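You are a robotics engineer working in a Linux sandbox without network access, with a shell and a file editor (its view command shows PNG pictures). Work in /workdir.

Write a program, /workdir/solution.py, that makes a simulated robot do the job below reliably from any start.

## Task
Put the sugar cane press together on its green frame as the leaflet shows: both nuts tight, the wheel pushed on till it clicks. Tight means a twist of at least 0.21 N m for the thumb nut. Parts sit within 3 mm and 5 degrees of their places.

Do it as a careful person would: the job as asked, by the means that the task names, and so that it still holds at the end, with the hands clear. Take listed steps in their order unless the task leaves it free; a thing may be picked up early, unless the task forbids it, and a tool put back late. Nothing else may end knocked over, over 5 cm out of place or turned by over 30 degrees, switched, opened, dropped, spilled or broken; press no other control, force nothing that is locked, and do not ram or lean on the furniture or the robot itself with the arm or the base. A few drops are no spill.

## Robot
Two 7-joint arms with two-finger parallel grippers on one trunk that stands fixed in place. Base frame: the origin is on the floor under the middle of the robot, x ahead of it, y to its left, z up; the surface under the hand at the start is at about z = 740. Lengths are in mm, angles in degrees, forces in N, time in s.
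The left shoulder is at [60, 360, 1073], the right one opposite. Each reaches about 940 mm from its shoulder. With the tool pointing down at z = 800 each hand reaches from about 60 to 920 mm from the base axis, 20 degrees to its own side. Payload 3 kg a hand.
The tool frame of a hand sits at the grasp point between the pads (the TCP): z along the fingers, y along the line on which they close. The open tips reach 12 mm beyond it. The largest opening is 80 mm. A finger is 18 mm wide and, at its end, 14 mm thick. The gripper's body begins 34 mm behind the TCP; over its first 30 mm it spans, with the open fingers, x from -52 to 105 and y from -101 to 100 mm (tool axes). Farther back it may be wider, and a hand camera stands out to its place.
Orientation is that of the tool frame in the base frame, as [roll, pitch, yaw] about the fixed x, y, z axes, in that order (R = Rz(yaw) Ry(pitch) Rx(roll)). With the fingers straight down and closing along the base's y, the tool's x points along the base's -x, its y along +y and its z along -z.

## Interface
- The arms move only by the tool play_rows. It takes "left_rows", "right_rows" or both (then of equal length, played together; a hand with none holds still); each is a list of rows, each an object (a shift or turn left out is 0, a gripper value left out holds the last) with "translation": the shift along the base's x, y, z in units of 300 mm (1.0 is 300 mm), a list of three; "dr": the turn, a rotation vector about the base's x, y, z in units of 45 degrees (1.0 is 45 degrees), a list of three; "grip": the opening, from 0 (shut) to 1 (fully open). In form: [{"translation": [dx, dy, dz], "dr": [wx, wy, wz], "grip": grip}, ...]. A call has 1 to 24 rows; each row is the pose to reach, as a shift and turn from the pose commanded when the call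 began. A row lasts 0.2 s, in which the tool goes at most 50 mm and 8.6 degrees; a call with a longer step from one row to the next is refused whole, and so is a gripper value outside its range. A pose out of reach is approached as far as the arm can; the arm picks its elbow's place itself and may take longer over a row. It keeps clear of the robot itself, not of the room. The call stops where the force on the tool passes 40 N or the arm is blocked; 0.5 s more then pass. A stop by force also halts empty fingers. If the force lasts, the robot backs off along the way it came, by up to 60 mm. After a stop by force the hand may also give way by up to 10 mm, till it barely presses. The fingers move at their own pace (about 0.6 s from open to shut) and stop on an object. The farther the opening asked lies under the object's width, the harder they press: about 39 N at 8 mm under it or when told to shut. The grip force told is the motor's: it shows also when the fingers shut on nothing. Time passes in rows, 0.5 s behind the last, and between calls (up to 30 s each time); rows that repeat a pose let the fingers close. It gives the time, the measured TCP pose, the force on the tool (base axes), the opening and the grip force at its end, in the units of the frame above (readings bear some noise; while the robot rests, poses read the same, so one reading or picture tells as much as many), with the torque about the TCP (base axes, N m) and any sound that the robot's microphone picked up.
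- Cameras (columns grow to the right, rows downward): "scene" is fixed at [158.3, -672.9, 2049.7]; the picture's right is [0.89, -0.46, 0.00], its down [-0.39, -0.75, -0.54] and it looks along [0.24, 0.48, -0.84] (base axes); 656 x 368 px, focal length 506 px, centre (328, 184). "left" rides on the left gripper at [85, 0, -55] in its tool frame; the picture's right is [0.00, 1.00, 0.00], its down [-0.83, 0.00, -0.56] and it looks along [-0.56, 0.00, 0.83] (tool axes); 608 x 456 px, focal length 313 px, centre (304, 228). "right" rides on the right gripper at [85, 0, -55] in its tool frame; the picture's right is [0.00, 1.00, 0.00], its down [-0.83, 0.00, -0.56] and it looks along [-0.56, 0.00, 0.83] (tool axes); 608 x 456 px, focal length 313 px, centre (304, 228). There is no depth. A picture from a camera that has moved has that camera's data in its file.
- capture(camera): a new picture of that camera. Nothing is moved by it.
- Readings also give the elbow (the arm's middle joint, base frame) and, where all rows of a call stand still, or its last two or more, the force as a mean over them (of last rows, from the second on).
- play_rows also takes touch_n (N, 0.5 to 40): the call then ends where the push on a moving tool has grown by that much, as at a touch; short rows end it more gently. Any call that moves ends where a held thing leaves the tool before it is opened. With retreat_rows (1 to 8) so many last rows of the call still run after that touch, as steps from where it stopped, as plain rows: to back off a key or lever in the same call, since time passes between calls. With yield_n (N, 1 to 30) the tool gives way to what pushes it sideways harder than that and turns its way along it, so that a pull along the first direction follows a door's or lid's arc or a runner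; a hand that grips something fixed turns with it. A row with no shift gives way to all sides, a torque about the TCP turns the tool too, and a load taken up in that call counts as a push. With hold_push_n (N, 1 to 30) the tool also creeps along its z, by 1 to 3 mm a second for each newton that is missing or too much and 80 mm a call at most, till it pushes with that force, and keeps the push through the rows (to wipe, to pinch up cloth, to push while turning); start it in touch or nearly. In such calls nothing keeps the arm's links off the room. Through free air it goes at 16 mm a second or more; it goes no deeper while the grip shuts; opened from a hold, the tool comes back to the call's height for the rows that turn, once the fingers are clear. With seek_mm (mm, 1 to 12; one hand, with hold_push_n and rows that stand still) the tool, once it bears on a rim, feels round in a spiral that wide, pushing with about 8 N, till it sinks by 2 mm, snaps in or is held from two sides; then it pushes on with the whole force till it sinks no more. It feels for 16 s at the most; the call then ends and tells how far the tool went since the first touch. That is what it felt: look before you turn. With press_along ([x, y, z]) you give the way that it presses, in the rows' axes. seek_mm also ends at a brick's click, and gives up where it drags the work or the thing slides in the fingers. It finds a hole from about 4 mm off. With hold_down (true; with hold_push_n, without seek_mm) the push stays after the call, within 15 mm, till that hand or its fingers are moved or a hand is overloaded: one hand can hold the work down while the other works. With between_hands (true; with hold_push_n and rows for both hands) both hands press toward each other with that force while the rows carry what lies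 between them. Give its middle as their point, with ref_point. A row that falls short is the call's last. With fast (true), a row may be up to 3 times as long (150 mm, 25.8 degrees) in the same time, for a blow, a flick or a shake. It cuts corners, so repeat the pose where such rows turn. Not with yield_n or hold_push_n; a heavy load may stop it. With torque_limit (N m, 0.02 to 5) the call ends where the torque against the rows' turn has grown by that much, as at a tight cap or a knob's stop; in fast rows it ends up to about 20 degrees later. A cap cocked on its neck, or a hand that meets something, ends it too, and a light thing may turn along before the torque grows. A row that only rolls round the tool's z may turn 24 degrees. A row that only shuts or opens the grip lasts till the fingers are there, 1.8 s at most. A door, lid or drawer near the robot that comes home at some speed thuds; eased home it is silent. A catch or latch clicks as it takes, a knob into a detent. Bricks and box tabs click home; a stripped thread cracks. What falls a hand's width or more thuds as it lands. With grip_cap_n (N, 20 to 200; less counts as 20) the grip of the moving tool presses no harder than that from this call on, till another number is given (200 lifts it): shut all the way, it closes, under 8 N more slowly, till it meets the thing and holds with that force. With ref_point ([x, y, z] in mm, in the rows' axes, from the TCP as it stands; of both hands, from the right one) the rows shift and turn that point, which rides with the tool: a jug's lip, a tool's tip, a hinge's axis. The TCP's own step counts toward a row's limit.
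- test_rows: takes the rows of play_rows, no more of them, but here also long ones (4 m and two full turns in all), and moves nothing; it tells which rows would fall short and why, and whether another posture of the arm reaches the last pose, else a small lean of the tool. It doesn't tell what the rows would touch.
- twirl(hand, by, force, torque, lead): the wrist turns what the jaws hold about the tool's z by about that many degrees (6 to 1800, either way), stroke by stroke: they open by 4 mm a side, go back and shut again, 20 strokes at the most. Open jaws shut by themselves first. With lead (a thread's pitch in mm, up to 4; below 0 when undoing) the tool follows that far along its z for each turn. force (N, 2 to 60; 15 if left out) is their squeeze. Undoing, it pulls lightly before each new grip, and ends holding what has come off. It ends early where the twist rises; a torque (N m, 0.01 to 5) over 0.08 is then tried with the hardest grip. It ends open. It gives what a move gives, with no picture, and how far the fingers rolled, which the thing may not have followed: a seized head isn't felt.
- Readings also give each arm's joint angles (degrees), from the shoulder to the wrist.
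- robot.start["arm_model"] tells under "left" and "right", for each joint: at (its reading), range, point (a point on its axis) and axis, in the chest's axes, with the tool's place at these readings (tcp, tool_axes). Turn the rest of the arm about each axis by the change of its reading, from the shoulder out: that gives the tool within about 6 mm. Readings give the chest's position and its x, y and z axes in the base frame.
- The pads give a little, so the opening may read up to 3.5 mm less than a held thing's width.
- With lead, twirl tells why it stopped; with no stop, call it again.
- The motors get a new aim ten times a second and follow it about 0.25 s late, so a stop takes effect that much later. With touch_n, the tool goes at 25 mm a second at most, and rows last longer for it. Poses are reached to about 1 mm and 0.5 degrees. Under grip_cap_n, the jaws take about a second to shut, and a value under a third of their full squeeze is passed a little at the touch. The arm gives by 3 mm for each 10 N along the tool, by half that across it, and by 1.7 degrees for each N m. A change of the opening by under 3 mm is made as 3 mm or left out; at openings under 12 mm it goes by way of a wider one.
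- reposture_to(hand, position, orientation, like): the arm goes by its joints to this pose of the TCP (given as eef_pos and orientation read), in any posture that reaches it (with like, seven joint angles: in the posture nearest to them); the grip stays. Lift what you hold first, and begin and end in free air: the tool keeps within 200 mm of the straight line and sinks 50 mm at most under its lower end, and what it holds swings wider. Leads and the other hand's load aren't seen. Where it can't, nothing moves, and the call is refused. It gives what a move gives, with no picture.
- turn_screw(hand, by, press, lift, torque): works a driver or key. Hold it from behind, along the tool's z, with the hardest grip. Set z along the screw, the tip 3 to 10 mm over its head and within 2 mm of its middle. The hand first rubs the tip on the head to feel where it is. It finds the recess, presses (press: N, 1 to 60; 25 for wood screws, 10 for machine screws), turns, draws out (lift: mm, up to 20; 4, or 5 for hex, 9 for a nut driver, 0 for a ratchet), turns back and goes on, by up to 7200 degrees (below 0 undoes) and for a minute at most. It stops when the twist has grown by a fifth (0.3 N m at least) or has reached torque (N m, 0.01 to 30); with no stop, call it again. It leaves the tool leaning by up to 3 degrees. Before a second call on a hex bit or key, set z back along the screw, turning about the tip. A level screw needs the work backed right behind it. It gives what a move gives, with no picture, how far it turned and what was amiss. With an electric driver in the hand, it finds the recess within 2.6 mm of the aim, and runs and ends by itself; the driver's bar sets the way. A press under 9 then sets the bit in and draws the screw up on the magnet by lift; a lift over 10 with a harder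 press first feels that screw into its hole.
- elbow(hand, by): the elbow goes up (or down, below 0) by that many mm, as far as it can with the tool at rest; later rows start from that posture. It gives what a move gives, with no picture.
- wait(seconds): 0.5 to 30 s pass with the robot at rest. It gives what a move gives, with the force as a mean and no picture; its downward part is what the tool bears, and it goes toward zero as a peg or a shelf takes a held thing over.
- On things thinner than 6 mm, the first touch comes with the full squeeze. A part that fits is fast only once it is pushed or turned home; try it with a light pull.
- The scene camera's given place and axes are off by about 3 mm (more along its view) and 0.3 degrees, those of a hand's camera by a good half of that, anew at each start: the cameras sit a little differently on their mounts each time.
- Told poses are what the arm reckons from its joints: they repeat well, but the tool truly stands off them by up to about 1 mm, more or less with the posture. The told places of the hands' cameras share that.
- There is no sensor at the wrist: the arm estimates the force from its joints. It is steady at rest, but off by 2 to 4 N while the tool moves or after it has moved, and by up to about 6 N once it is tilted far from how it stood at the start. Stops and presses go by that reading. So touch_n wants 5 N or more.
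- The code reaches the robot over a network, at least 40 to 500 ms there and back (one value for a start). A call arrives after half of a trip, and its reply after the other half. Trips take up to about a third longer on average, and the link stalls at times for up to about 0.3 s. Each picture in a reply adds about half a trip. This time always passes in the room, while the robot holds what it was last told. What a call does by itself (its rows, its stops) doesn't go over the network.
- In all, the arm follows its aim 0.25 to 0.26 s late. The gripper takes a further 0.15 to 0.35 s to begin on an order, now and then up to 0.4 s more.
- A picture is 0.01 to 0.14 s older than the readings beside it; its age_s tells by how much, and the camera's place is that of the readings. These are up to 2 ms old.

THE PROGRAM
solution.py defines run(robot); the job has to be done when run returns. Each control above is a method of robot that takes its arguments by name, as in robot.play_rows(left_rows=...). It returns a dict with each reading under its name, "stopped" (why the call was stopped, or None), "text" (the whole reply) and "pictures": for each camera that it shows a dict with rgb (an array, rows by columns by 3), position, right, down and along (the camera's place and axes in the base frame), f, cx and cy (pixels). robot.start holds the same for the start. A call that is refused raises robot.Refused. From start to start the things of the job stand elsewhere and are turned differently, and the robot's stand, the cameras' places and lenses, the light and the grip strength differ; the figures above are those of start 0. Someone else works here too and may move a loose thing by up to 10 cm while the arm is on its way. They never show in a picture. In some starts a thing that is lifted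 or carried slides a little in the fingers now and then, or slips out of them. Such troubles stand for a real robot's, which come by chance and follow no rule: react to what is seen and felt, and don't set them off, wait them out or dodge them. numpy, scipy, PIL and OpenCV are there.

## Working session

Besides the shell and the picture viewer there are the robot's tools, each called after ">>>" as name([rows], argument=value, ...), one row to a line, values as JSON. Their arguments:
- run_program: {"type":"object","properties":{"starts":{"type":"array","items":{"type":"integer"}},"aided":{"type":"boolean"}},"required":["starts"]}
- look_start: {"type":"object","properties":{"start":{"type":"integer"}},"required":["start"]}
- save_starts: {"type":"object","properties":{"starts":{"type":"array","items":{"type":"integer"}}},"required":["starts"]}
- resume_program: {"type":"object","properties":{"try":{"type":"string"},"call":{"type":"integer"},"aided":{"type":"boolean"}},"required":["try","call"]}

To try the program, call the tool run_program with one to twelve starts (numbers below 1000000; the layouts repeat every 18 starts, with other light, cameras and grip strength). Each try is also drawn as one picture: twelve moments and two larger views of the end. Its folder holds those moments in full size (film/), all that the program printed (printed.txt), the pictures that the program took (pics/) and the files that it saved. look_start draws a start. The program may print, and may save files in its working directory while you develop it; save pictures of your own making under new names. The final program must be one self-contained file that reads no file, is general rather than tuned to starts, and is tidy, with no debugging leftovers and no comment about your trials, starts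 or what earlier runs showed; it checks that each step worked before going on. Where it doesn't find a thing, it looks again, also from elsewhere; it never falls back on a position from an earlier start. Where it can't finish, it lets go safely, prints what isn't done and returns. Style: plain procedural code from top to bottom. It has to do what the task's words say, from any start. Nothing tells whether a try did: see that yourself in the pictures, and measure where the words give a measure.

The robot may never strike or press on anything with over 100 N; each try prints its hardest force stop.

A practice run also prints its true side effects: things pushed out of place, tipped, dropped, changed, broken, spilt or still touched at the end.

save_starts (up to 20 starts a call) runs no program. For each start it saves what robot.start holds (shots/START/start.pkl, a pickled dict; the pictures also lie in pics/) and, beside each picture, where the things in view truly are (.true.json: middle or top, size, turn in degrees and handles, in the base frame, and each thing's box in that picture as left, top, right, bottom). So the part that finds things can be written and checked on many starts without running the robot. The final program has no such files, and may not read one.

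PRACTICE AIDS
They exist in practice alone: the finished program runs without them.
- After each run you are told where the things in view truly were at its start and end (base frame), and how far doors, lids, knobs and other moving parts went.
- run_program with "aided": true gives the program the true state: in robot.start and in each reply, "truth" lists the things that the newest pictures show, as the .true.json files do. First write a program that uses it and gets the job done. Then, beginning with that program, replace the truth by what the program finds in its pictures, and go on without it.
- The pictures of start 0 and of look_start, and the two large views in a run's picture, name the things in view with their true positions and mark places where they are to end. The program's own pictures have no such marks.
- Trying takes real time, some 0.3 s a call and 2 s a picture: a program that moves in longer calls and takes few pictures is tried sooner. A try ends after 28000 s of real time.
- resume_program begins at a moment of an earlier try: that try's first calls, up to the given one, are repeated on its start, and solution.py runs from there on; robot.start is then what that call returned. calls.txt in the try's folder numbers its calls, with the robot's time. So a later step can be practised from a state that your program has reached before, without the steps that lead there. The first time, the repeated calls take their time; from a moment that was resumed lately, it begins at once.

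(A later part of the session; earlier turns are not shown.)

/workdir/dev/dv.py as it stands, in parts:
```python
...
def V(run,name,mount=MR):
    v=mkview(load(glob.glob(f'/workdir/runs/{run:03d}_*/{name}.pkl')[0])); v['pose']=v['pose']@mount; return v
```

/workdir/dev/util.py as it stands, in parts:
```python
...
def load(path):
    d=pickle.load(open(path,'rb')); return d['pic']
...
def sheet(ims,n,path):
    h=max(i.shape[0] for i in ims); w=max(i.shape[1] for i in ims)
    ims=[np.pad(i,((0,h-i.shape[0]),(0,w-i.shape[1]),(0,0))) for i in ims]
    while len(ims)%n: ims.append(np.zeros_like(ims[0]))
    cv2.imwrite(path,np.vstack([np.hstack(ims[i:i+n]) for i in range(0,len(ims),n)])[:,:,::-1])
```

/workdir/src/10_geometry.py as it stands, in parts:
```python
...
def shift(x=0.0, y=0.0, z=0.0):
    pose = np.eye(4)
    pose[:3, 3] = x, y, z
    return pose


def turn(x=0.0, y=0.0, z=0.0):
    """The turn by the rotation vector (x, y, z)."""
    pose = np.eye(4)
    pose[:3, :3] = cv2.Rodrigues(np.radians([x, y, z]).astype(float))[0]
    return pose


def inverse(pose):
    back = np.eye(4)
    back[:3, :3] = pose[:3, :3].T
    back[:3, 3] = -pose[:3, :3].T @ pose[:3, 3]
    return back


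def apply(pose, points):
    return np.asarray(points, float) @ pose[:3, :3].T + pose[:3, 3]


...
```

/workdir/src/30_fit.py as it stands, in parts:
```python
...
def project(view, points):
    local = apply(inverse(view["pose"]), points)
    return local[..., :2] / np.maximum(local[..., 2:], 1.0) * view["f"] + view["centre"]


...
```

View /workdir/pics/a.png

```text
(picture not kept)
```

>>> run_program(starts=[20,21,22,23,24,25,26,27], aided=true)

```text
start 20: the program ran to its end; ended at 16 s after 12 calls; force stops 0; side effects: none; picture: runs/008_start20/film.png
truly, at the start (base frame, mm): juice pan middle [364.0, 201.0, 755.0], turned -91.0 degrees; strainer middle [386.0, 395.0, 758.0], turned 146.0 degrees; plain roller middle [518.0, 306.0, 776.0], turned -100.0 degrees; drive roller middle [593.0, 279.0, 776.0], turned -100.0 degrees; bronze bearing middle [320.0, 5.0, 764.0], turned 114.0 degrees; nylon bearing middle [317.0, -61.0, 755.0], turned 147.0 degrees; bronze bearing middle [619.0, -266.0, 764.0], turned -65.0 degrees; nylon bearing middle [634.0, -96.0, 755.0], turned 58.0 degrees; finger guard middle [683.0, -321.0, 755.0], turned 48.0 degrees; top plate middle [308.0, -265.0, 754.0], turned -84.0 degrees; thumb nut middle [320.0, 96.0, 748.0], turned 77.0 degrees; thumb nut middle [379.0, 104.0, 748.0], turned -161.0 degrees; hand wheel middle [468.0, -347.0, 772.0], turned -60.0 degrees; leaflet middle [789.0, 57.0, 873.0], turned -93.0 degrees; roller rest middle [554.0, 283.0, 759.0], turned -100.0 degrees; guard stand middle [639.0, -385.0, 754.0], turned -67.0 degrees
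truly, at the end (base frame, mm): juice pan middle [364.0, 201.0, 755.0], turned -91.0 degrees; strainer middle [386.0, 395.0, 758.0], turned 146.0 degrees; plain roller middle [518.0, 306.0, 776.0], turned -100.0 degrees; drive roller middle [593.0, 279.0, 776.0], turned -100.0 degrees; bronze bearing middle [320.0, 5.0, 764.0], turned 114.0 degrees; nylon bearing middle [317.0, -61.0, 755.0], turned 147.0 degrees; bronze bearing middle [619.0, -266.0, 764.0], turned -65.0 degrees; nylon bearing middle [634.0, -96.0, 755.0], turned 58.0 degrees; finger guard middle [683.0, -321.0, 755.0], turned 48.0 degrees; top plate middle [308.0, -265.0, 754.0], turned -84.0 degrees; thumb nut middle [320.0, 96.0, 748.0], turned 77.0 degrees; thumb nut middle [379.0, 104.0, 748.0], turned -161.0 degrees; hand wheel middle [468.0, -347.0, 772.0], turned -60.0 degrees; roller rest middle [554.0, 283.0, 759.0], turned -100.0 degrees; leaflet middle [789.0, 57.0, 873.0], turned -93.0 degrees

start 21: the program ran to its end; ended at 15 s after 12 calls; force stops 0; side effects: none; picture: runs/008_start21/film.png
truly, at the start (base frame, mm): juice pan middle [506.0, 255.0, 755.0], turned 91.0 degrees; strainer middle [499.0, 438.0, 758.0], turned 153.0 degrees; plain roller middle [659.0, 378.0, 776.0], turned -106.0 degrees; drive roller middle [731.0, 345.0, 776.0], turned -106.0 degrees; bronze bearing middle [795.0, 50.0, 764.0], turned -105.0 degrees; nylon bearing middle [778.0, -21.0, 755.0], turned -166.0 degrees; bronze bearing middle [764.0, -174.0, 764.0], turned 38.0 degrees; nylon bearing middle [752.0, -79.0, 755.0], turned 91.0 degrees; finger guard middle [883.0, -387.0, 753.0], turned 64.0 degrees; top plate middle [470.0, -305.0, 754.0], turned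 -91.0 degrees; thumb nut middle [510.0, 126.0, 748.0], turned -172.0 degrees; thumb nut middle [713.0, 157.0, 748.0], turned -7.0 degrees; hand wheel middle [630.0, -208.0, 772.0], turned -77.0 degrees; roller rest middle [692.0, 352.0, 759.0], turned -106.0 degrees; guard stand middle [750.0, -290.0, 754.0], turned -90.0 degrees
truly, at the end (base frame, mm): juice pan middle [506.0, 255.0, 755.0], turned 91.0 degrees; strainer middle [499.0, 438.0, 758.0], turned 153.0 degrees; plain roller middle [659.0, 378.0, 776.0], turned -106.0 degrees; drive roller middle [731.0, 345.0, 776.0], turned -106.0 degrees; bronze bearing middle [795.0, 50.0, 764.0], turned -105.0 degrees; nylon bearing middle [778.0, -21.0, 755.0], turned -166.0 degrees; bronze bearing middle [764.0, -174.0, 764.0], turned 38.0 degrees; nylon bearing middle [752.0, -79.0, 755.0], turned 91.0 degrees; finger guard middle [883.0, -387.0, 753.0], turned 64.0 degrees; top plate middle [470.0, -305.0, 754.0], turned -91.0 degrees; thumb nut middle [510.0, 126.0, 748.0], turned -172.0 degrees; thumb nut middle [713.0, 157.0, 748.0], turned -7.0 degrees; hand wheel middle [630.0, -208.0, 772.0], turned -77.0 degrees; roller rest middle [692.0, 352.0, 759.0], turned -106.0 degrees; leaflet middle [962.0, 143.0, 873.0], turned -96.0 degrees

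start 22: the program ran to its end; ended at 18 s after 12 calls; force stops 0; side effects: none; picture: runs/008_start22/film.png
truly, at the start (base frame, mm): juice pan middle [412.0, 177.0, 755.0], turned -97.0 degrees; strainer middle [421.0, 394.0, 758.0], turned 100.0 degrees; plain roller middle [581.0, 295.0, 776.0], turned -84.0 degrees; drive roller middle [659.0, 289.0, 776.0], turned -84.0 degrees; bronze bearing middle [585.0, -245.0, 764.0], turned -86.0 degrees; nylon bearing middle [367.0, -109.0, 755.0], turned -82.0 degrees; bronze bearing middle [429.0, -216.0, 764.0], turned -4.0 degrees; nylon bearing middle [381.0, 46.0, 755.0], turned 9.0 degrees; finger guard middle [660.0, -240.0, 753.0], turned -88.0 degrees; top plate middle [363.0, -359.0, 754.0], turned -87.0 degrees; thumb nut middle [363.0, -18.0, 748.0], turned 168.0 degrees; thumb nut middle [593.0, 141.0, 748.0], turned -115.0 degrees; hand wheel middle [511.0, -385.0, 772.0], turned -72.0 degrees; roller rest middle [621.0, 283.0, 759.0], turned -84.0 degrees
truly, at the end (base frame, mm): juice pan middle [412.0, 177.0, 755.0], turned -97.0 degrees; strainer middle [421.0, 394.0, 758.0], turned 100.0 degrees; plain roller middle [581.0, 295.0, 776.0], turned -84.0 degrees; drive roller middle [659.0, 289.0, 776.0], turned -84.0 degrees; bronze bearing middle [585.0, -245.0, 764.0], turned -86.0 degrees; nylon bearing middle [367.0, -109.0, 755.0], turned -82.0 degrees; bronze bearing middle [429.0, -216.0, 764.0], turned -4.0 degrees; nylon bearing middle [381.0, 46.0, 755.0], turned 9.0 degrees; finger guard middle [660.0, -240.0, 753.0], turned -88.0 degrees; top plate middle [363.0, -359.0, 754.0], turned -87.0 degrees; thumb nut middle [363.0, -18.0, 748.0], turned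 168.0 degrees; thumb nut middle [593.0, 141.0, 748.0], turned -115.0 degrees; hand wheel middle [511.0, -385.0, 772.0], turned -72.0 degrees; roller rest middle [621.0, 283.0, 759.0], turned -84.0 degrees; leaflet middle [854.0, -61.0, 873.0], turned -85.0 degrees

start 23: the program ran to its end; ended at 18 s after 12 calls; force stops 0; side effects: none; picture: runs/008_start23/film.png
truly, at the start (base frame, mm): juice pan middle [420.0, 91.0, 755.0], turned 80.0 degrees; strainer middle [393.0, 272.0, 758.0], turned -120.0 degrees; plain roller middle [551.0, 170.0, 776.0], turned -85.0 degrees; drive roller middle [630.0, 164.0, 776.0], turned -85.0 degrees; bronze bearing middle [634.0, -302.0, 764.0], turned -149.0 degrees; nylon bearing middle [329.0, -67.0, 755.0], turned -133.0 degrees; bronze bearing middle [547.0, -282.0, 764.0], turned 90.0 degrees; nylon bearing middle [349.0, -174.0, 755.0], turned 92.0 degrees; finger guard middle [789.0, -504.0, 753.0], turned 73.0 degrees; top plate middle [315.0, -411.0, 754.0], turned -96.0 degrees; thumb nut middle [312.0, -9.0, 748.0], turned -50.0 degrees; thumb nut middle [319.0, -293.0, 748.0], turned 3.0 degrees; hand wheel middle [473.0, -451.0, 772.0], turned -48.0 degrees; leaflet middle [813.0, -44.0, 873.0], turned -96.0 degrees; roller rest middle [591.0, 158.0, 759.0], turned -85.0 degrees
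truly, at the end (base frame, mm): juice pan middle [420.0, 91.0, 755.0], turned 80.0 degrees; strainer middle [393.0, 272.0, 758.0], turned -120.0 degrees; plain roller middle [551.0, 170.0, 776.0], turned -85.0 degrees; drive roller middle [630.0, 164.0, 776.0], turned -85.0 degrees; bronze bearing middle [634.0, -302.0, 764.0], turned -149.0 degrees; nylon bearing middle [329.0, -67.0, 755.0], turned -133.0 degrees; bronze bearing middle [547.0, -282.0, 764.0], turned 90.0 degrees; nylon bearing middle [349.0, -174.0, 755.0], turned 92.0 degrees; finger guard middle [789.0, -504.0, 753.0], turned 73.0 degrees; top plate middle [315.0, -411.0, 754.0], turned -96.0 degrees; thumb nut middle [312.0, -9.0, 748.0], turned -50.0 degrees; thumb nut middle [319.0, -293.0, 748.0], turned 3.0 degrees; hand wheel middle [473.0, -451.0, 772.0], turned -48.0 degrees; roller rest middle [591.0, 158.0, 759.0], turned -85.0 degrees; leaflet middle [813.0, -44.0, 873.0], turned -96.0 degrees

start 24: the program ran to its end; ended at 18 s after 12 calls; force stops 0; side effects: none; picture: runs/008_start24/film.png
truly, at the start (base frame, mm): juice pan middle [338.0, 119.0, 755.0], turned 42.0 degrees; strainer middle [336.0, 380.0, 758.0], turned -73.0 degrees; plain roller middle [467.0, 261.0, 776.0], turned -90.0 degrees; drive roller middle [545.0, 248.0, 776.0], turned -90.0 degrees; bronze bearing middle [440.0, -225.0, 764.0], turned -9.0 degrees; nylon bearing middle [630.0, -231.0, 755.0], turned 121.0 degrees; bronze bearing middle [625.0, -68.0, 764.0], turned -94.0 degrees; nylon bearing middle [294.0, -116.0, 755.0], turned -122.0 degrees; finger guard middle [696.0, -501.0, 772.0], turned 110.0 degrees; top plate middle [322.0, -383.0, 754.0], turned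 -92.0 degrees; thumb nut middle [375.0, -81.0, 748.0], turned 94.0 degrees; thumb nut middle [571.0, -204.0, 748.0], turned 132.0 degrees; hand wheel middle [452.0, -366.0, 772.0], turned -81.0 degrees; leaflet middle [795.0, -76.0, 873.0], turned -82.0 degrees; guard stand middle [674.0, -397.0, 754.0], turned -67.0 degrees; roller rest middle [506.0, 245.0, 759.0], turned -90.0 degrees
truly, at the end (base frame, mm): juice pan middle [338.0, 119.0, 755.0], turned 42.0 degrees; strainer middle [336.0, 380.0, 758.0], turned -73.0 degrees; plain roller middle [467.0, 261.0, 776.0], turned -90.0 degrees; drive roller middle [545.0, 248.0, 776.0], turned -90.0 degrees; bronze bearing middle [440.0, -225.0, 764.0], turned -9.0 degrees; nylon bearing middle [630.0, -231.0, 755.0], turned 121.0 degrees; bronze bearing middle [625.0, -68.0, 764.0], turned -94.0 degrees; nylon bearing middle [294.0, -116.0, 755.0], turned -122.0 degrees; finger guard middle [696.0, -501.0, 772.0], turned 110.0 degrees; top plate middle [322.0, -383.0, 754.0], turned -92.0 degrees; thumb nut middle [375.0, -81.0, 748.0], turned 94.0 degrees; thumb nut middle [571.0, -204.0, 748.0], turned 132.0 degrees; hand wheel middle [452.0, -366.0, 772.0], turned -81.0 degrees; roller rest middle [506.0, 245.0, 759.0], turned -90.0 degrees; leaflet middle [795.0, -76.0, 873.0], turned -82.0 degrees

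start 25: the program ran to its end; ended at 16 s after 12 calls; force stops 0; side effects: none; picture: runs/008_start25/film.png
truly, at the start (base frame, mm): juice pan middle [419.0, 188.0, 755.0], turned -118.0 degrees; strainer middle [439.0, 430.0, 758.0], turned -2.0 degrees; plain roller middle [586.0, 297.0, 776.0], turned -98.0 degrees; drive roller middle [661.0, 273.0, 776.0], turned -98.0 degrees; bronze bearing middle [583.0, 146.0, 764.0], turned -96.0 degrees; nylon bearing middle [602.0, -155.0, 755.0], turned 93.0 degrees; bronze bearing middle [420.0, -80.0, 764.0], turned -118.0 degrees; nylon bearing middle [353.0, 73.0, 755.0], turned 134.0 degrees; finger guard middle [749.0, -152.0, 753.0], turned 120.0 degrees; top plate middle [359.0, -369.0, 754.0], turned -88.0 degrees; thumb nut middle [475.0, -178.0, 748.0], turned 94.0 degrees; thumb nut middle [339.0, -54.0, 748.0], turned 68.0 degrees; hand wheel middle [540.0, -324.0, 772.0], turned -80.0 degrees; leaflet middle [846.0, 124.0, 873.0], turned -87.0 degrees; guard stand middle [682.0, -216.0, 754.0], turned -87.0 degrees; roller rest middle [622.0, 275.0, 759.0], turned -98.0 degrees
truly, at the end (base frame, mm): juice pan middle [419.0, 188.0, 755.0], turned -118.0 degrees; strainer middle [439.0, 430.0, 758.0], turned -2.0 degrees; plain roller middle [586.0, 297.0, 776.0], turned -98.0 degrees; drive roller middle [661.0, 273.0, 776.0], turned -98.0 degrees; bronze bearing middle [583.0, 146.0, 764.0], turned -96.0 degrees; nylon bearing middle [602.0, -155.0, 755.0], turned 93.0 degrees; bronze bearing middle [420.0, -80.0, 764.0], turned -118.0 degrees; nylon bearing middle [353.0, 73.0, 755.0], turned 134.0 degrees; finger guard middle [749.0, -152.0, 753.0], turned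 120.0 degrees; top plate middle [359.0, -369.0, 754.0], turned -88.0 degrees; thumb nut middle [475.0, -178.0, 748.0], turned 94.0 degrees; thumb nut middle [339.0, -54.0, 748.0], turned 68.0 degrees; hand wheel middle [540.0, -324.0, 772.0], turned -80.0 degrees; leaflet middle [846.0, 124.0, 873.0], turned -87.0 degrees; roller rest middle [622.0, 275.0, 759.0], turned -98.0 degrees

start 26: the program ran to its end; ended at 16 s after 12 calls; force stops 0; side effects: none; picture: runs/008_start26/film.png
truly, at the start (base frame, mm): juice pan middle [498.0, 270.0, 755.0], turned 1.0 degrees; strainer middle [562.0, 455.0, 758.0], turned -96.0 degrees; plain roller middle [635.0, 291.0, 776.0], turned -87.0 degrees; drive roller middle [714.0, 283.0, 776.0], turned -87.0 degrees; bronze bearing middle [441.0, -54.0, 764.0], turned -86.0 degrees; nylon bearing middle [517.0, -186.0, 755.0], turned 111.0 degrees; bronze bearing middle [667.0, -151.0, 764.0], turned -160.0 degrees; nylon bearing middle [438.0, -132.0, 755.0], turned -25.0 degrees; finger guard middle [792.0, -261.0, 796.0], turned -173.0 degrees; top plate middle [432.0, -378.0, 754.0], turned -81.0 degrees; thumb nut middle [435.0, 72.0, 748.0], turned -60.0 degrees; thumb nut middle [433.0, -194.0, 748.0], turned -18.0 degrees; hand wheel middle [581.0, -384.0, 772.0], turned 89.0 degrees; guard stand middle [713.0, -316.0, 754.0], turned -84.0 degrees; roller rest middle [675.0, 278.0, 759.0], turned -87.0 degrees
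truly, at the end (base frame, mm): juice pan middle [498.0, 270.0, 755.0], turned 1.0 degrees; strainer middle [562.0, 455.0, 758.0], turned -96.0 degrees; plain roller middle [635.0, 291.0, 776.0], turned -87.0 degrees; drive roller middle [714.0, 283.0, 776.0], turned -87.0 degrees; bronze bearing middle [441.0, -54.0, 764.0], turned -86.0 degrees; nylon bearing middle [517.0, -186.0, 755.0], turned 111.0 degrees; bronze bearing middle [667.0, -151.0, 764.0], turned -160.0 degrees; nylon bearing middle [438.0, -132.0, 755.0], turned -25.0 degrees; finger guard middle [792.0, -261.0, 796.0], turned -173.0 degrees; top plate middle [432.0, -378.0, 754.0], turned -81.0 degrees; thumb nut middle [435.0, 72.0, 748.0], turned -60.0 degrees; thumb nut middle [433.0, -194.0, 748.0], turned -18.0 degrees; hand wheel middle [581.0, -384.0, 772.0], turned 89.0 degrees; roller rest middle [675.0, 278.0, 759.0], turned -87.0 degrees; leaflet middle [927.0, 34.0, 873.0], turned -91.0 degrees

start 27: the program ran to its end; ended at 13 s after 12 calls; force stops 0; side effects: none; picture: runs/008_start27/film.png
truly, at the start (base frame, mm): juice pan middle [419.0, 323.0, 755.0], turned 101.0 degrees; strainer middle [465.0, 551.0, 758.0], turned -9.0 degrees; plain roller middle [567.0, 353.0, 776.0], turned -83.0 degrees; drive roller middle [646.0, 350.0, 776.0], turned -83.0 degrees; bronze bearing middle [530.0, -93.0, 764.0], turned 6.0 degrees; nylon bearing middle [619.0, -93.0, 755.0], turned -150.0 degrees; bronze bearing middle [357.0, -278.0, 764.0], turned -74.0 degrees; nylon bearing middle [349.0, 176.0, 755.0], turned -163.0 degrees; finger guard middle [759.0, -192.0, 760.0], turned 94.0 degrees; top plate middle [401.0, -138.0, 754.0], turned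 -111.0 degrees; thumb nut middle [394.0, 60.0, 748.0], turned -91.0 degrees; thumb nut middle [718.0, 14.0, 748.0], turned -4.0 degrees; hand wheel middle [495.0, -335.0, 772.0], turned -5.0 degrees; roller rest middle [608.0, 342.0, 759.0], turned -83.0 degrees; guard stand middle [650.0, -240.0, 754.0], turned -90.0 degrees
truly, at the end (base frame, mm): juice pan middle [419.0, 323.0, 755.0], turned 101.0 degrees; strainer middle [465.0, 551.0, 758.0], turned -9.0 degrees; plain roller middle [567.0, 353.0, 776.0], turned -83.0 degrees; drive roller middle [646.0, 350.0, 776.0], turned -83.0 degrees; bronze bearing middle [530.0, -93.0, 764.0], turned 6.0 degrees; nylon bearing middle [619.0, -93.0, 755.0], turned -150.0 degrees; bronze bearing middle [357.0, -278.0, 764.0], turned -74.0 degrees; nylon bearing middle [349.0, 176.0, 755.0], turned -163.0 degrees; finger guard middle [759.0, -192.0, 760.0], turned 94.0 degrees; top plate middle [401.0, -138.0, 754.0], turned -111.0 degrees; thumb nut middle [394.0, 60.0, 748.0], turned -91.0 degrees; thumb nut middle [718.0, 14.0, 748.0], turned -4.0 degrees; hand wheel middle [495.0, -335.0, 772.0], turned -5.0 degrees; roller rest middle [608.0, 342.0, 759.0], turned -83.0 degrees; leaflet middle [871.0, 17.0, 873.0], turned -89.0 degrees
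```

>>> run_program(starts=[28,29,30,31,32,33,34,35], aided=true)

```text
start 28: the program ran to its end; ended at 19 s after 12 calls; force stops 0; side effects: none; picture: runs/009_start28/film.png
truly, at the start (base frame, mm): juice pan middle [422.0, 228.0, 755.0], turned -170.0 degrees; strainer middle [444.0, 444.0, 758.0], turned 22.0 degrees; plain roller middle [582.0, 360.0, 776.0], turned -89.0 degrees; drive roller middle [661.0, 348.0, 776.0], turned -89.0 degrees; bronze bearing middle [351.0, -70.0, 764.0], turned 157.0 degrees; nylon bearing middle [393.0, -127.0, 755.0], turned 15.0 degrees; bronze bearing middle [347.0, 70.0, 764.0], turned -23.0 degrees; nylon bearing middle [548.0, -113.0, 755.0], turned 0.0 degrees; finger guard middle [626.0, -101.0, 753.0], turned -72.0 degrees; top plate middle [356.0, -346.0, 754.0], turned -86.0 degrees; thumb nut middle [373.0, -214.0, 748.0], turned 55.0 degrees; thumb nut middle [672.0, 118.0, 748.0], turned -106.0 degrees; hand wheel middle [507.0, -290.0, 772.0], turned -90.0 degrees; roller rest middle [622.0, 344.0, 759.0], turned -89.0 degrees; guard stand middle [650.0, -290.0, 754.0], turned -90.0 degrees; leaflet middle [857.0, 15.0, 873.0], turned -80.0 degrees
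truly, at the end (base frame, mm): juice pan middle [422.0, 228.0, 755.0], turned -170.0 degrees; strainer middle [444.0, 444.0, 758.0], turned 22.0 degrees; plain roller middle [582.0, 360.0, 776.0], turned -89.0 degrees; drive roller middle [661.0, 348.0, 776.0], turned -89.0 degrees; bronze bearing middle [351.0, -70.0, 764.0], turned 157.0 degrees; nylon bearing middle [393.0, -127.0, 755.0], turned 15.0 degrees; bronze bearing middle [347.0, 70.0, 764.0], turned -23.0 degrees; nylon bearing middle [548.0, -113.0, 755.0], turned 0.0 degrees; finger guard middle [626.0, -101.0, 753.0], turned -72.0 degrees; top plate middle [356.0, -346.0, 754.0], turned -86.0 degrees; thumb nut middle [373.0, -214.0, 748.0], turned 55.0 degrees; thumb nut middle [672.0, 118.0, 748.0], turned -106.0 degrees; hand wheel middle [507.0, -290.0, 772.0], turned -90.0 degrees; roller rest middle [622.0, 344.0, 759.0], turned -89.0 degrees; leaflet middle [857.0, 15.0, 873.0], turned -80.0 degrees

start 29: the program ran to its end; ended at 17 s after 12 calls; force stops 0; side effects: none; picture: runs/009_start29/film.png
truly, at the start (base frame, mm): juice pan middle [390.0, 97.0, 755.0], turned 47.0 degrees; strainer middle [408.0, 293.0, 758.0], turned -74.0 degrees; plain roller middle [557.0, 265.0, 776.0], turned -75.0 degrees; drive roller middle [636.0, 273.0, 776.0], turned -75.0 degrees; bronze bearing middle [428.0, -220.0, 764.0], turned 76.0 degrees; nylon bearing middle [347.0, -107.0, 755.0], turned 105.0 degrees; bronze bearing middle [348.0, -321.0, 764.0], turned -81.0 degrees; nylon bearing middle [515.0, -189.0, 755.0], turned 160.0 degrees; finger guard middle [793.0, -474.0, 753.0], turned 51.0 degrees; top plate middle [363.0, -445.0, 754.0], turned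 -98.0 degrees; thumb nut middle [622.0, -256.0, 748.0], turned -46.0 degrees; thumb nut middle [560.0, 93.0, 748.0], turned 131.0 degrees; hand wheel middle [518.0, -397.0, 772.0], turned -60.0 degrees; guard stand middle [650.0, -390.0, 754.0], turned -90.0 degrees; roller rest middle [599.0, 260.0, 759.0], turned -75.0 degrees
truly, at the end (base frame, mm): juice pan middle [390.0, 97.0, 755.0], turned 47.0 degrees; strainer middle [408.0, 293.0, 758.0], turned -74.0 degrees; plain roller middle [557.0, 265.0, 776.0], turned -75.0 degrees; drive roller middle [636.0, 273.0, 776.0], turned -75.0 degrees; bronze bearing middle [428.0, -220.0, 764.0], turned 76.0 degrees; nylon bearing middle [347.0, -107.0, 755.0], turned 105.0 degrees; bronze bearing middle [348.0, -321.0, 764.0], turned -81.0 degrees; nylon bearing middle [515.0, -189.0, 755.0], turned 160.0 degrees; finger guard middle [793.0, -474.0, 753.0], turned 51.0 degrees; top plate middle [363.0, -445.0, 754.0], turned -98.0 degrees; thumb nut middle [622.0, -256.0, 748.0], turned -46.0 degrees; thumb nut middle [560.0, 93.0, 748.0], turned 131.0 degrees; hand wheel middle [518.0, -397.0, 772.0], turned -60.0 degrees; roller rest middle [599.0, 260.0, 759.0], turned -75.0 degrees; leaflet middle [797.0, -137.0, 873.0], turned -91.0 degrees

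start 30: the program ran to its end; ended at 17 s after 12 calls; force stops 0; side effects: none; picture: runs/009_start30/film.png
truly, at the start (base frame, mm): juice pan middle [534.0, 251.0, 755.0], turned 104.0 degrees; strainer middle [502.0, 400.0, 758.0], turned -109.0 degrees; plain roller middle [686.0, 314.0, 776.0], turned -81.0 degrees; drive roller middle [765.0, 313.0, 776.0], turned -81.0 degrees; bronze bearing middle [789.0, 39.0, 764.0], turned -53.0 degrees; nylon bearing middle [630.0, 106.0, 755.0], turned 31.0 degrees; bronze bearing middle [768.0, -59.0, 764.0], turned 117.0 degrees; nylon bearing middle [577.0, -155.0, 755.0], turned -63.0 degrees; finger guard middle [896.0, -347.0, 755.0], turned -19.0 degrees; top plate middle [459.0, -369.0, 754.0], turned -97.0 degrees; thumb nut middle [687.0, 156.0, 748.0], turned 3.0 degrees; thumb nut middle [768.0, -205.0, 748.0], turned -124.0 degrees; hand wheel middle [679.0, -334.0, 772.0], turned -79.0 degrees; guard stand middle [824.0, -331.0, 754.0], turned -87.0 degrees; roller rest middle [727.0, 304.0, 759.0], turned -81.0 degrees
truly, at the end (base frame, mm): juice pan middle [534.0, 251.0, 755.0], turned 104.0 degrees; strainer middle [502.0, 400.0, 758.0], turned -109.0 degrees; plain roller middle [686.0, 314.0, 776.0], turned -81.0 degrees; drive roller middle [765.0, 313.0, 776.0], turned -81.0 degrees; bronze bearing middle [789.0, 39.0, 764.0], turned -53.0 degrees; nylon bearing middle [630.0, 106.0, 755.0], turned 31.0 degrees; bronze bearing middle [768.0, -59.0, 764.0], turned 117.0 degrees; nylon bearing middle [577.0, -155.0, 755.0], turned -63.0 degrees; finger guard middle [896.0, -347.0, 755.0], turned -19.0 degrees; top plate middle [459.0, -369.0, 754.0],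 turned -97.0 degrees; thumb nut middle [687.0, 156.0, 748.0], turned 3.0 degrees; thumb nut middle [768.0, -205.0, 748.0], turned -124.0 degrees; hand wheel middle [679.0, -334.0, 772.0], turned -79.0 degrees; roller rest middle [727.0, 304.0, 759.0], turned -81.0 degrees; leaflet middle [927.0, 0.0, 873.0], turned -90.0 degrees

start 31: the program ran to its end; ended at 18 s after 12 calls; force stops 0; side effects: none; picture: runs/009_start31/film.png
truly, at the start (base frame, mm): juice pan middle [438.0, 248.0, 755.0], turned -92.0 degrees; strainer middle [435.0, 450.0, 758.0], turned -133.0 degrees; plain roller middle [565.0, 301.0, 776.0], turned -88.0 degrees; drive roller middle [643.0, 291.0, 776.0], turned -88.0 degrees; bronze bearing middle [340.0, 64.0, 764.0], turned -158.0 degrees; nylon bearing middle [427.0, 149.0, 755.0], turned 128.0 degrees; bronze bearing middle [595.0, -78.0, 764.0], turned 43.0 degrees; nylon bearing middle [506.0, -190.0, 755.0], turned -47.0 degrees; finger guard middle [759.0, -272.0, 755.0], turned -13.0 degrees; top plate middle [309.0, -328.0, 754.0], turned 90.0 degrees; thumb nut middle [552.0, 171.0, 748.0], turned 100.0 degrees; thumb nut middle [633.0, -17.0, 748.0], turned 10.0 degrees; hand wheel middle [501.0, -336.0, 772.0], turned -41.0 degrees; roller rest middle [604.0, 286.0, 759.0], turned -88.0 degrees; leaflet middle [810.0, 108.0, 873.0], turned -95.0 degrees; guard stand middle [708.0, -305.0, 754.0], turned -56.0 degrees
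truly, at the end (base frame, mm): juice pan middle [438.0, 248.0, 755.0], turned -92.0 degrees; strainer middle [435.0, 450.0, 758.0], turned -133.0 degrees; plain roller middle [565.0, 301.0, 776.0], turned -88.0 degrees; drive roller middle [643.0, 291.0, 776.0], turned -88.0 degrees; bronze bearing middle [340.0, 64.0, 764.0], turned -158.0 degrees; nylon bearing middle [427.0, 149.0, 755.0], turned 128.0 degrees; bronze bearing middle [595.0, -78.0, 764.0], turned 43.0 degrees; nylon bearing middle [506.0, -190.0, 755.0], turned -47.0 degrees; finger guard middle [759.0, -272.0, 755.0], turned -13.0 degrees; top plate middle [309.0, -328.0, 754.0], turned 90.0 degrees; thumb nut middle [552.0, 171.0, 748.0], turned 100.0 degrees; thumb nut middle [633.0, -17.0, 748.0], turned 10.0 degrees; hand wheel middle [501.0, -336.0, 772.0], turned -41.0 degrees; leaflet middle [810.0, 108.0, 873.0], turned -95.0 degrees; roller rest middle [604.0, 286.0, 759.0], turned -88.0 degrees

start 32: the program ran to its end; ended at 16 s after 12 calls; force stops 0; side effects: none; picture: runs/009_start32/film.png
truly, at the start (base frame, mm): juice pan middle [332.0, 286.0, 755.0], turned 29.0 degrees; strainer middle [363.0, 469.0, 758.0], turned 3.0 degrees; plain roller middle [491.0, 409.0, 776.0], turned -90.0 degrees; drive roller middle [569.0, 396.0, 776.0], turned -90.0 degrees; bronze bearing middle [651.0, -220.0, 764.0], turned -99.0 degrees; nylon bearing middle [261.0, 118.0, 755.0], turned -100.0 degrees; bronze bearing middle [610.0, 90.0, 764.0], turned 69.0 degrees; nylon bearing middle [373.0, -54.0, 755.0], turned -95.0 degrees; finger guard middle [543.0, -231.0, 801.0], turned -86.0 degrees; top plate middle [255.0, -249.0, 754.0], turned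 -93.0 degrees; thumb nut middle [241.0, 31.0, 748.0], turned -66.0 degrees; thumb nut middle [601.0, 159.0, 748.0], turned -89.0 degrees; hand wheel middle [420.0, -209.0, 772.0], turned -66.0 degrees; guard stand middle [557.0, -230.0, 754.0], turned -86.0 degrees; roller rest middle [530.0, 393.0, 759.0], turned -90.0 degrees
truly, at the end (base frame, mm): juice pan middle [332.0, 286.0, 755.0], turned 29.0 degrees; strainer middle [363.0, 469.0, 758.0], turned 3.0 degrees; plain roller middle [491.0, 409.0, 776.0], turned -90.0 degrees; drive roller middle [569.0, 396.0, 776.0], turned -90.0 degrees; bronze bearing middle [651.0, -220.0, 764.0], turned -99.0 degrees; nylon bearing middle [261.0, 118.0, 755.0], turned -100.0 degrees; bronze bearing middle [610.0, 90.0, 764.0], turned 69.0 degrees; nylon bearing middle [373.0, -54.0, 755.0], turned -95.0 degrees; finger guard middle [543.0, -231.0, 801.0], turned -86.0 degrees; top plate middle [255.0, -249.0, 754.0], turned -93.0 degrees; thumb nut middle [241.0, 31.0, 748.0], turned -66.0 degrees; thumb nut middle [601.0, 159.0, 748.0], turned -89.0 degrees; hand wheel middle [420.0, -209.0, 772.0], turned -66.0 degrees; roller rest middle [530.0, 393.0, 759.0], turned -90.0 degrees; leaflet middle [778.0, 146.0, 873.0], turned -85.0 degrees; guard stand middle [557.0, -230.0, 754.0], turned -86.0 degrees

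start 33: the program ran to its end; ended at 14 s after 12 calls; force stops 0; side effects: none; picture: runs/009_start33/film.png
truly, at the start (base frame, mm): juice pan middle [372.0, 213.0, 755.0], turned -79.0 degrees; strainer middle [367.0, 472.0, 758.0], turned -80.0 degrees; plain roller middle [521.0, 329.0, 776.0], turned -105.0 degrees; drive roller middle [592.0, 295.0, 776.0], turned -105.0 degrees; bronze bearing middle [294.0, -83.0, 764.0], turned -91.0 degrees; nylon bearing middle [652.0, -170.0, 755.0], turned 170.0 degrees; bronze bearing middle [806.0, -297.0, 764.0], turned 107.0 degrees; nylon bearing middle [388.0, -150.0, 755.0], turned -135.0 degrees; finger guard middle [521.0, -155.0, 753.0], turned -95.0 degrees; top plate middle [311.0, -397.0, 754.0], turned -86.0 degrees; thumb nut middle [300.0, 28.0, 748.0], turned 118.0 degrees; thumb nut middle [406.0, 108.0, 748.0], turned -123.0 degrees; hand wheel middle [467.0, -345.0, 772.0], turned -97.0 degrees; leaflet middle [820.0, 78.0, 873.0], turned -86.0 degrees; roller rest middle [554.0, 303.0, 759.0], turned -105.0 degrees; guard stand middle [600.0, -340.0, 754.0], turned -90.0 degrees
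truly, at the end (base frame, mm): juice pan middle [372.0, 213.0, 755.0], turned -79.0 degrees; strainer middle [367.0, 472.0, 758.0], turned -80.0 degrees; plain roller middle [521.0, 329.0, 776.0], turned -105.0 degrees; drive roller middle [592.0, 295.0, 776.0], turned -105.0 degrees; bronze bearing middle [294.0, -83.0, 764.0], turned -91.0 degrees; nylon bearing middle [652.0, -170.0, 755.0], turned 170.0 degrees; bronze bearing middle [806.0, -297.0, 764.0], turned 107.0 degrees; nylon bearing middle [388.0, -150.0, 755.0], turned -135.0 degrees; finger guard middle [521.0, -155.0, 753.0], turned -95.0 degrees; top plate middle [311.0, -397.0, 754.0], turned -86.0 degrees; thumb nut middle [300.0, 28.0, 748.0], turned 118.0 degrees; thumb nut middle [406.0, 108.0, 748.0], turned -123.0 degrees; hand wheel middle [467.0, -345.0, 772.0], turned -97.0 degrees; roller rest middle [554.0, 303.0, 759.0], turned -105.0 degrees; leaflet middle [820.0, 78.0, 873.0], turned -86.0 degrees; guard stand middle [600.0, -340.0, 754.0], turned -90.0 degrees

start 34: the program ran to its end; ended at 16 s after 12 calls; force stops 0; side effects: none; picture: runs/009_start34/film.png
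truly, at the start (base frame, mm): juice pan middle [483.0, 193.0, 755.0], turned -105.0 degrees; strainer middle [514.0, 357.0, 758.0], turned -84.0 degrees; plain roller middle [693.0, 262.0, 776.0], turned -82.0 degrees; drive roller middle [772.0, 260.0, 776.0], turned -82.0 degrees; bronze bearing middle [455.0, 75.0, 764.0], turned 73.0 degrees; nylon bearing middle [602.0, 162.0, 755.0], turned -153.0 degrees; bronze bearing middle [823.0, -254.0, 764.0], turned 171.0 degrees; nylon bearing middle [742.0, -228.0, 755.0], turned 115.0 degrees; finger guard middle [646.0, -140.0, 797.0], turned 111.0 degrees; top plate middle [460.0, -368.0, 754.0], turned -95.0 degrees; thumb nut middle [479.0, -79.0, 748.0], turned -30.0 degrees; thumb nut middle [675.0, 121.0, 748.0], turned -132.0 degrees; hand wheel middle [606.0, -324.0, 772.0], turned -89.0 degrees; roller rest middle [734.0, 252.0, 759.0], turned -82.0 degrees; guard stand middle [750.0, -340.0, 754.0], turned -90.0 degrees
truly, at the end (base frame, mm): juice pan middle [483.0, 193.0, 755.0], turned -105.0 degrees; strainer middle [514.0, 357.0, 758.0], turned -84.0 degrees; plain roller middle [693.0, 262.0, 776.0], turned -82.0 degrees; drive roller middle [772.0, 260.0, 776.0], turned -82.0 degrees; bronze bearing middle [455.0, 75.0, 764.0], turned 73.0 degrees; nylon bearing middle [602.0, 162.0, 755.0], turned -153.0 degrees; bronze bearing middle [823.0, -254.0, 764.0], turned 171.0 degrees; nylon bearing middle [742.0, -228.0, 755.0], turned 115.0 degrees; finger guard middle [646.0, -140.0, 797.0], turned 111.0 degrees; top plate middle [460.0, -368.0, 754.0], turned -95.0 degrees; thumb nut middle [479.0, -79.0, 748.0], turned -30.0 degrees; thumb nut middle [675.0, 121.0, 748.0], turned -132.0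 degrees; hand wheel middle [606.0, -324.0, 772.0], turned -89.0 degrees; roller rest middle [734.0, 252.0, 759.0], turned -82.0 degrees; leaflet middle [970.0, 25.0, 873.0], turned -97.0 degrees

start 35: the program ran to its end; ended at 15 s after 12 calls; force stops 0; side effects: none; picture: runs/009_start35/film.png
truly, at the start (base frame, mm): juice pan middle [303.0, 284.0, 755.0], turned -54.0 degrees; strainer middle [340.0, 472.0, 758.0], turned 138.0 degrees; plain roller middle [494.0, 380.0, 776.0], turned -92.0 degrees; drive roller middle [571.0, 364.0, 776.0], turned -92.0 degrees; bronze bearing middle [540.0, 212.0, 764.0], turned 37.0 degrees; nylon bearing middle [449.0, -78.0, 755.0], turned -130.0 degrees; bronze bearing middle [594.0, 90.0, 764.0], turned 38.0 degrees; nylon bearing middle [300.0, 35.0, 755.0], turned -8.0 degrees; finger guard middle [543.0, -28.0, 753.0], turned -177.0 degrees; top plate middle [273.0, -300.0, 754.0], turned -89.0 degrees; thumb nut middle [291.0, 88.0, 748.0], turned 11.0 degrees; thumb nut middle [347.0, -36.0, 748.0], turned 140.0 degrees; hand wheel middle [418.0, -247.0, 772.0], turned -60.0 degrees; roller rest middle [532.0, 362.0, 759.0], turned -92.0 degrees; leaflet middle [761.0, 43.0, 873.0], turned -89.0 degrees; guard stand middle [550.0, -240.0, 754.0], turned -90.0 degrees
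truly, at the end (base frame, mm): juice pan middle [303.0, 284.0, 755.0], turned -54.0 degrees; strainer middle [340.0, 472.0, 758.0], turned 138.0 degrees; plain roller middle [494.0, 380.0, 776.0], turned -92.0 degrees; drive roller middle [571.0, 364.0, 776.0], turned -92.0 degrees; bronze bearing middle [540.0, 212.0, 764.0], turned 37.0 degrees; nylon bearing middle [449.0, -78.0, 755.0], turned -130.0 degrees; bronze bearing middle [594.0, 90.0, 764.0], turned 38.0 degrees; nylon bearing middle [300.0, 35.0, 755.0], turned -8.0 degrees; finger guard middle [543.0, -28.0, 753.0], turned -177.0 degrees; top plate middle [273.0, -300.0, 754.0], turned -89.0 degrees; thumb nut middle [291.0, 88.0, 748.0], turned 11.0 degrees; thumb nut middle [347.0, -36.0, 748.0], turned 140.0 degrees; hand wheel middle [418.0, -247.0, 772.0], turned -60.0 degrees; roller rest middle [532.0, 362.0, 759.0], turned -92.0 degrees; leaflet middle [761.0, 43.0, 873.0], turned -89.0 degrees; guard stand middle [550.0, -240.0, 754.0], turned -90.0 degrees
```

```bash
cd /workdir
cat > dev/t1.py <<'E'
exec(open('/workdir/dev/dv.py').read())
E4=np.eye(4); I=lambda x,y,z,a: shift(x,y,z)@turn(z=a)
MR=shift(0.0,0.9,2.0)@turn(-0.1,0.14,0.04)
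def crop(v,P,r,s=440):
    c=project(v,np.array(P,float)); k=r*v['f']/apply(inverse(v['pose']),P)[2]
    M=np.array([[-s/2/k,0,s/2+c[0]*s/2/k],[0,-s/2/k,s/2+c[1]*s/2/k]])
    return cv2.warpAffine((255*(v['rgb']/255.)**0.7).astype(np.uint8),M,(s,s),flags=cv2.INTER_CUBIC)
ims=[crop(V(4,f'rollers{i}',E4),(592,257,760),130) for i in range(3)]
ims+=[crop(V(4,'tip0',E4),(609,96,748),30)]
ims+=[crop(V(4,f'stand{i}',MR),(605,-287,754),90) for i in (0,2)]
ims+=[crop(V(5,'guard3',MR),(677,-186,754),80),crop(V(5,'wheel3',MR),(467,-345,760),100)]
ims+=[crop(V(4,'fr1',MR),(609,96,748),30),crop(V(4,'fr2',MR),(313,-17,748),30),crop(V(5,'pan3',E4),(392,219,750),100),crop(V(5,'strainer4',E4),(379,431,750),90)]
sheet(ims,4,'/workdir/pics/a.png')
E
python3 dev/t1.py; python3 -c "
import pickle
d=pickle.load(open('/workdir/runs/007_start18/survey.pkl','rb'))
for t in d['s1']['truth']:
    if t['name'] in ('leaflet','guard stand'): print(t)
"
```

```text
{'name': 'guard stand', 'centre': [700.0, -290.0, 754.0], 'size': [150.0, 60.0, 28.0], 'yaw': -90.0, 'tilt': 0, 'foot_top_z': [740.0, 768.0]}
{'name': 'leaflet', 'centre': [892.0, -50.0, 873.0], 'size': [420.0, 193.0, 265.0], 'yaw': -88.0, 'tilt': 0, 'foot_top_z': [740.0, 1005.0]}
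```

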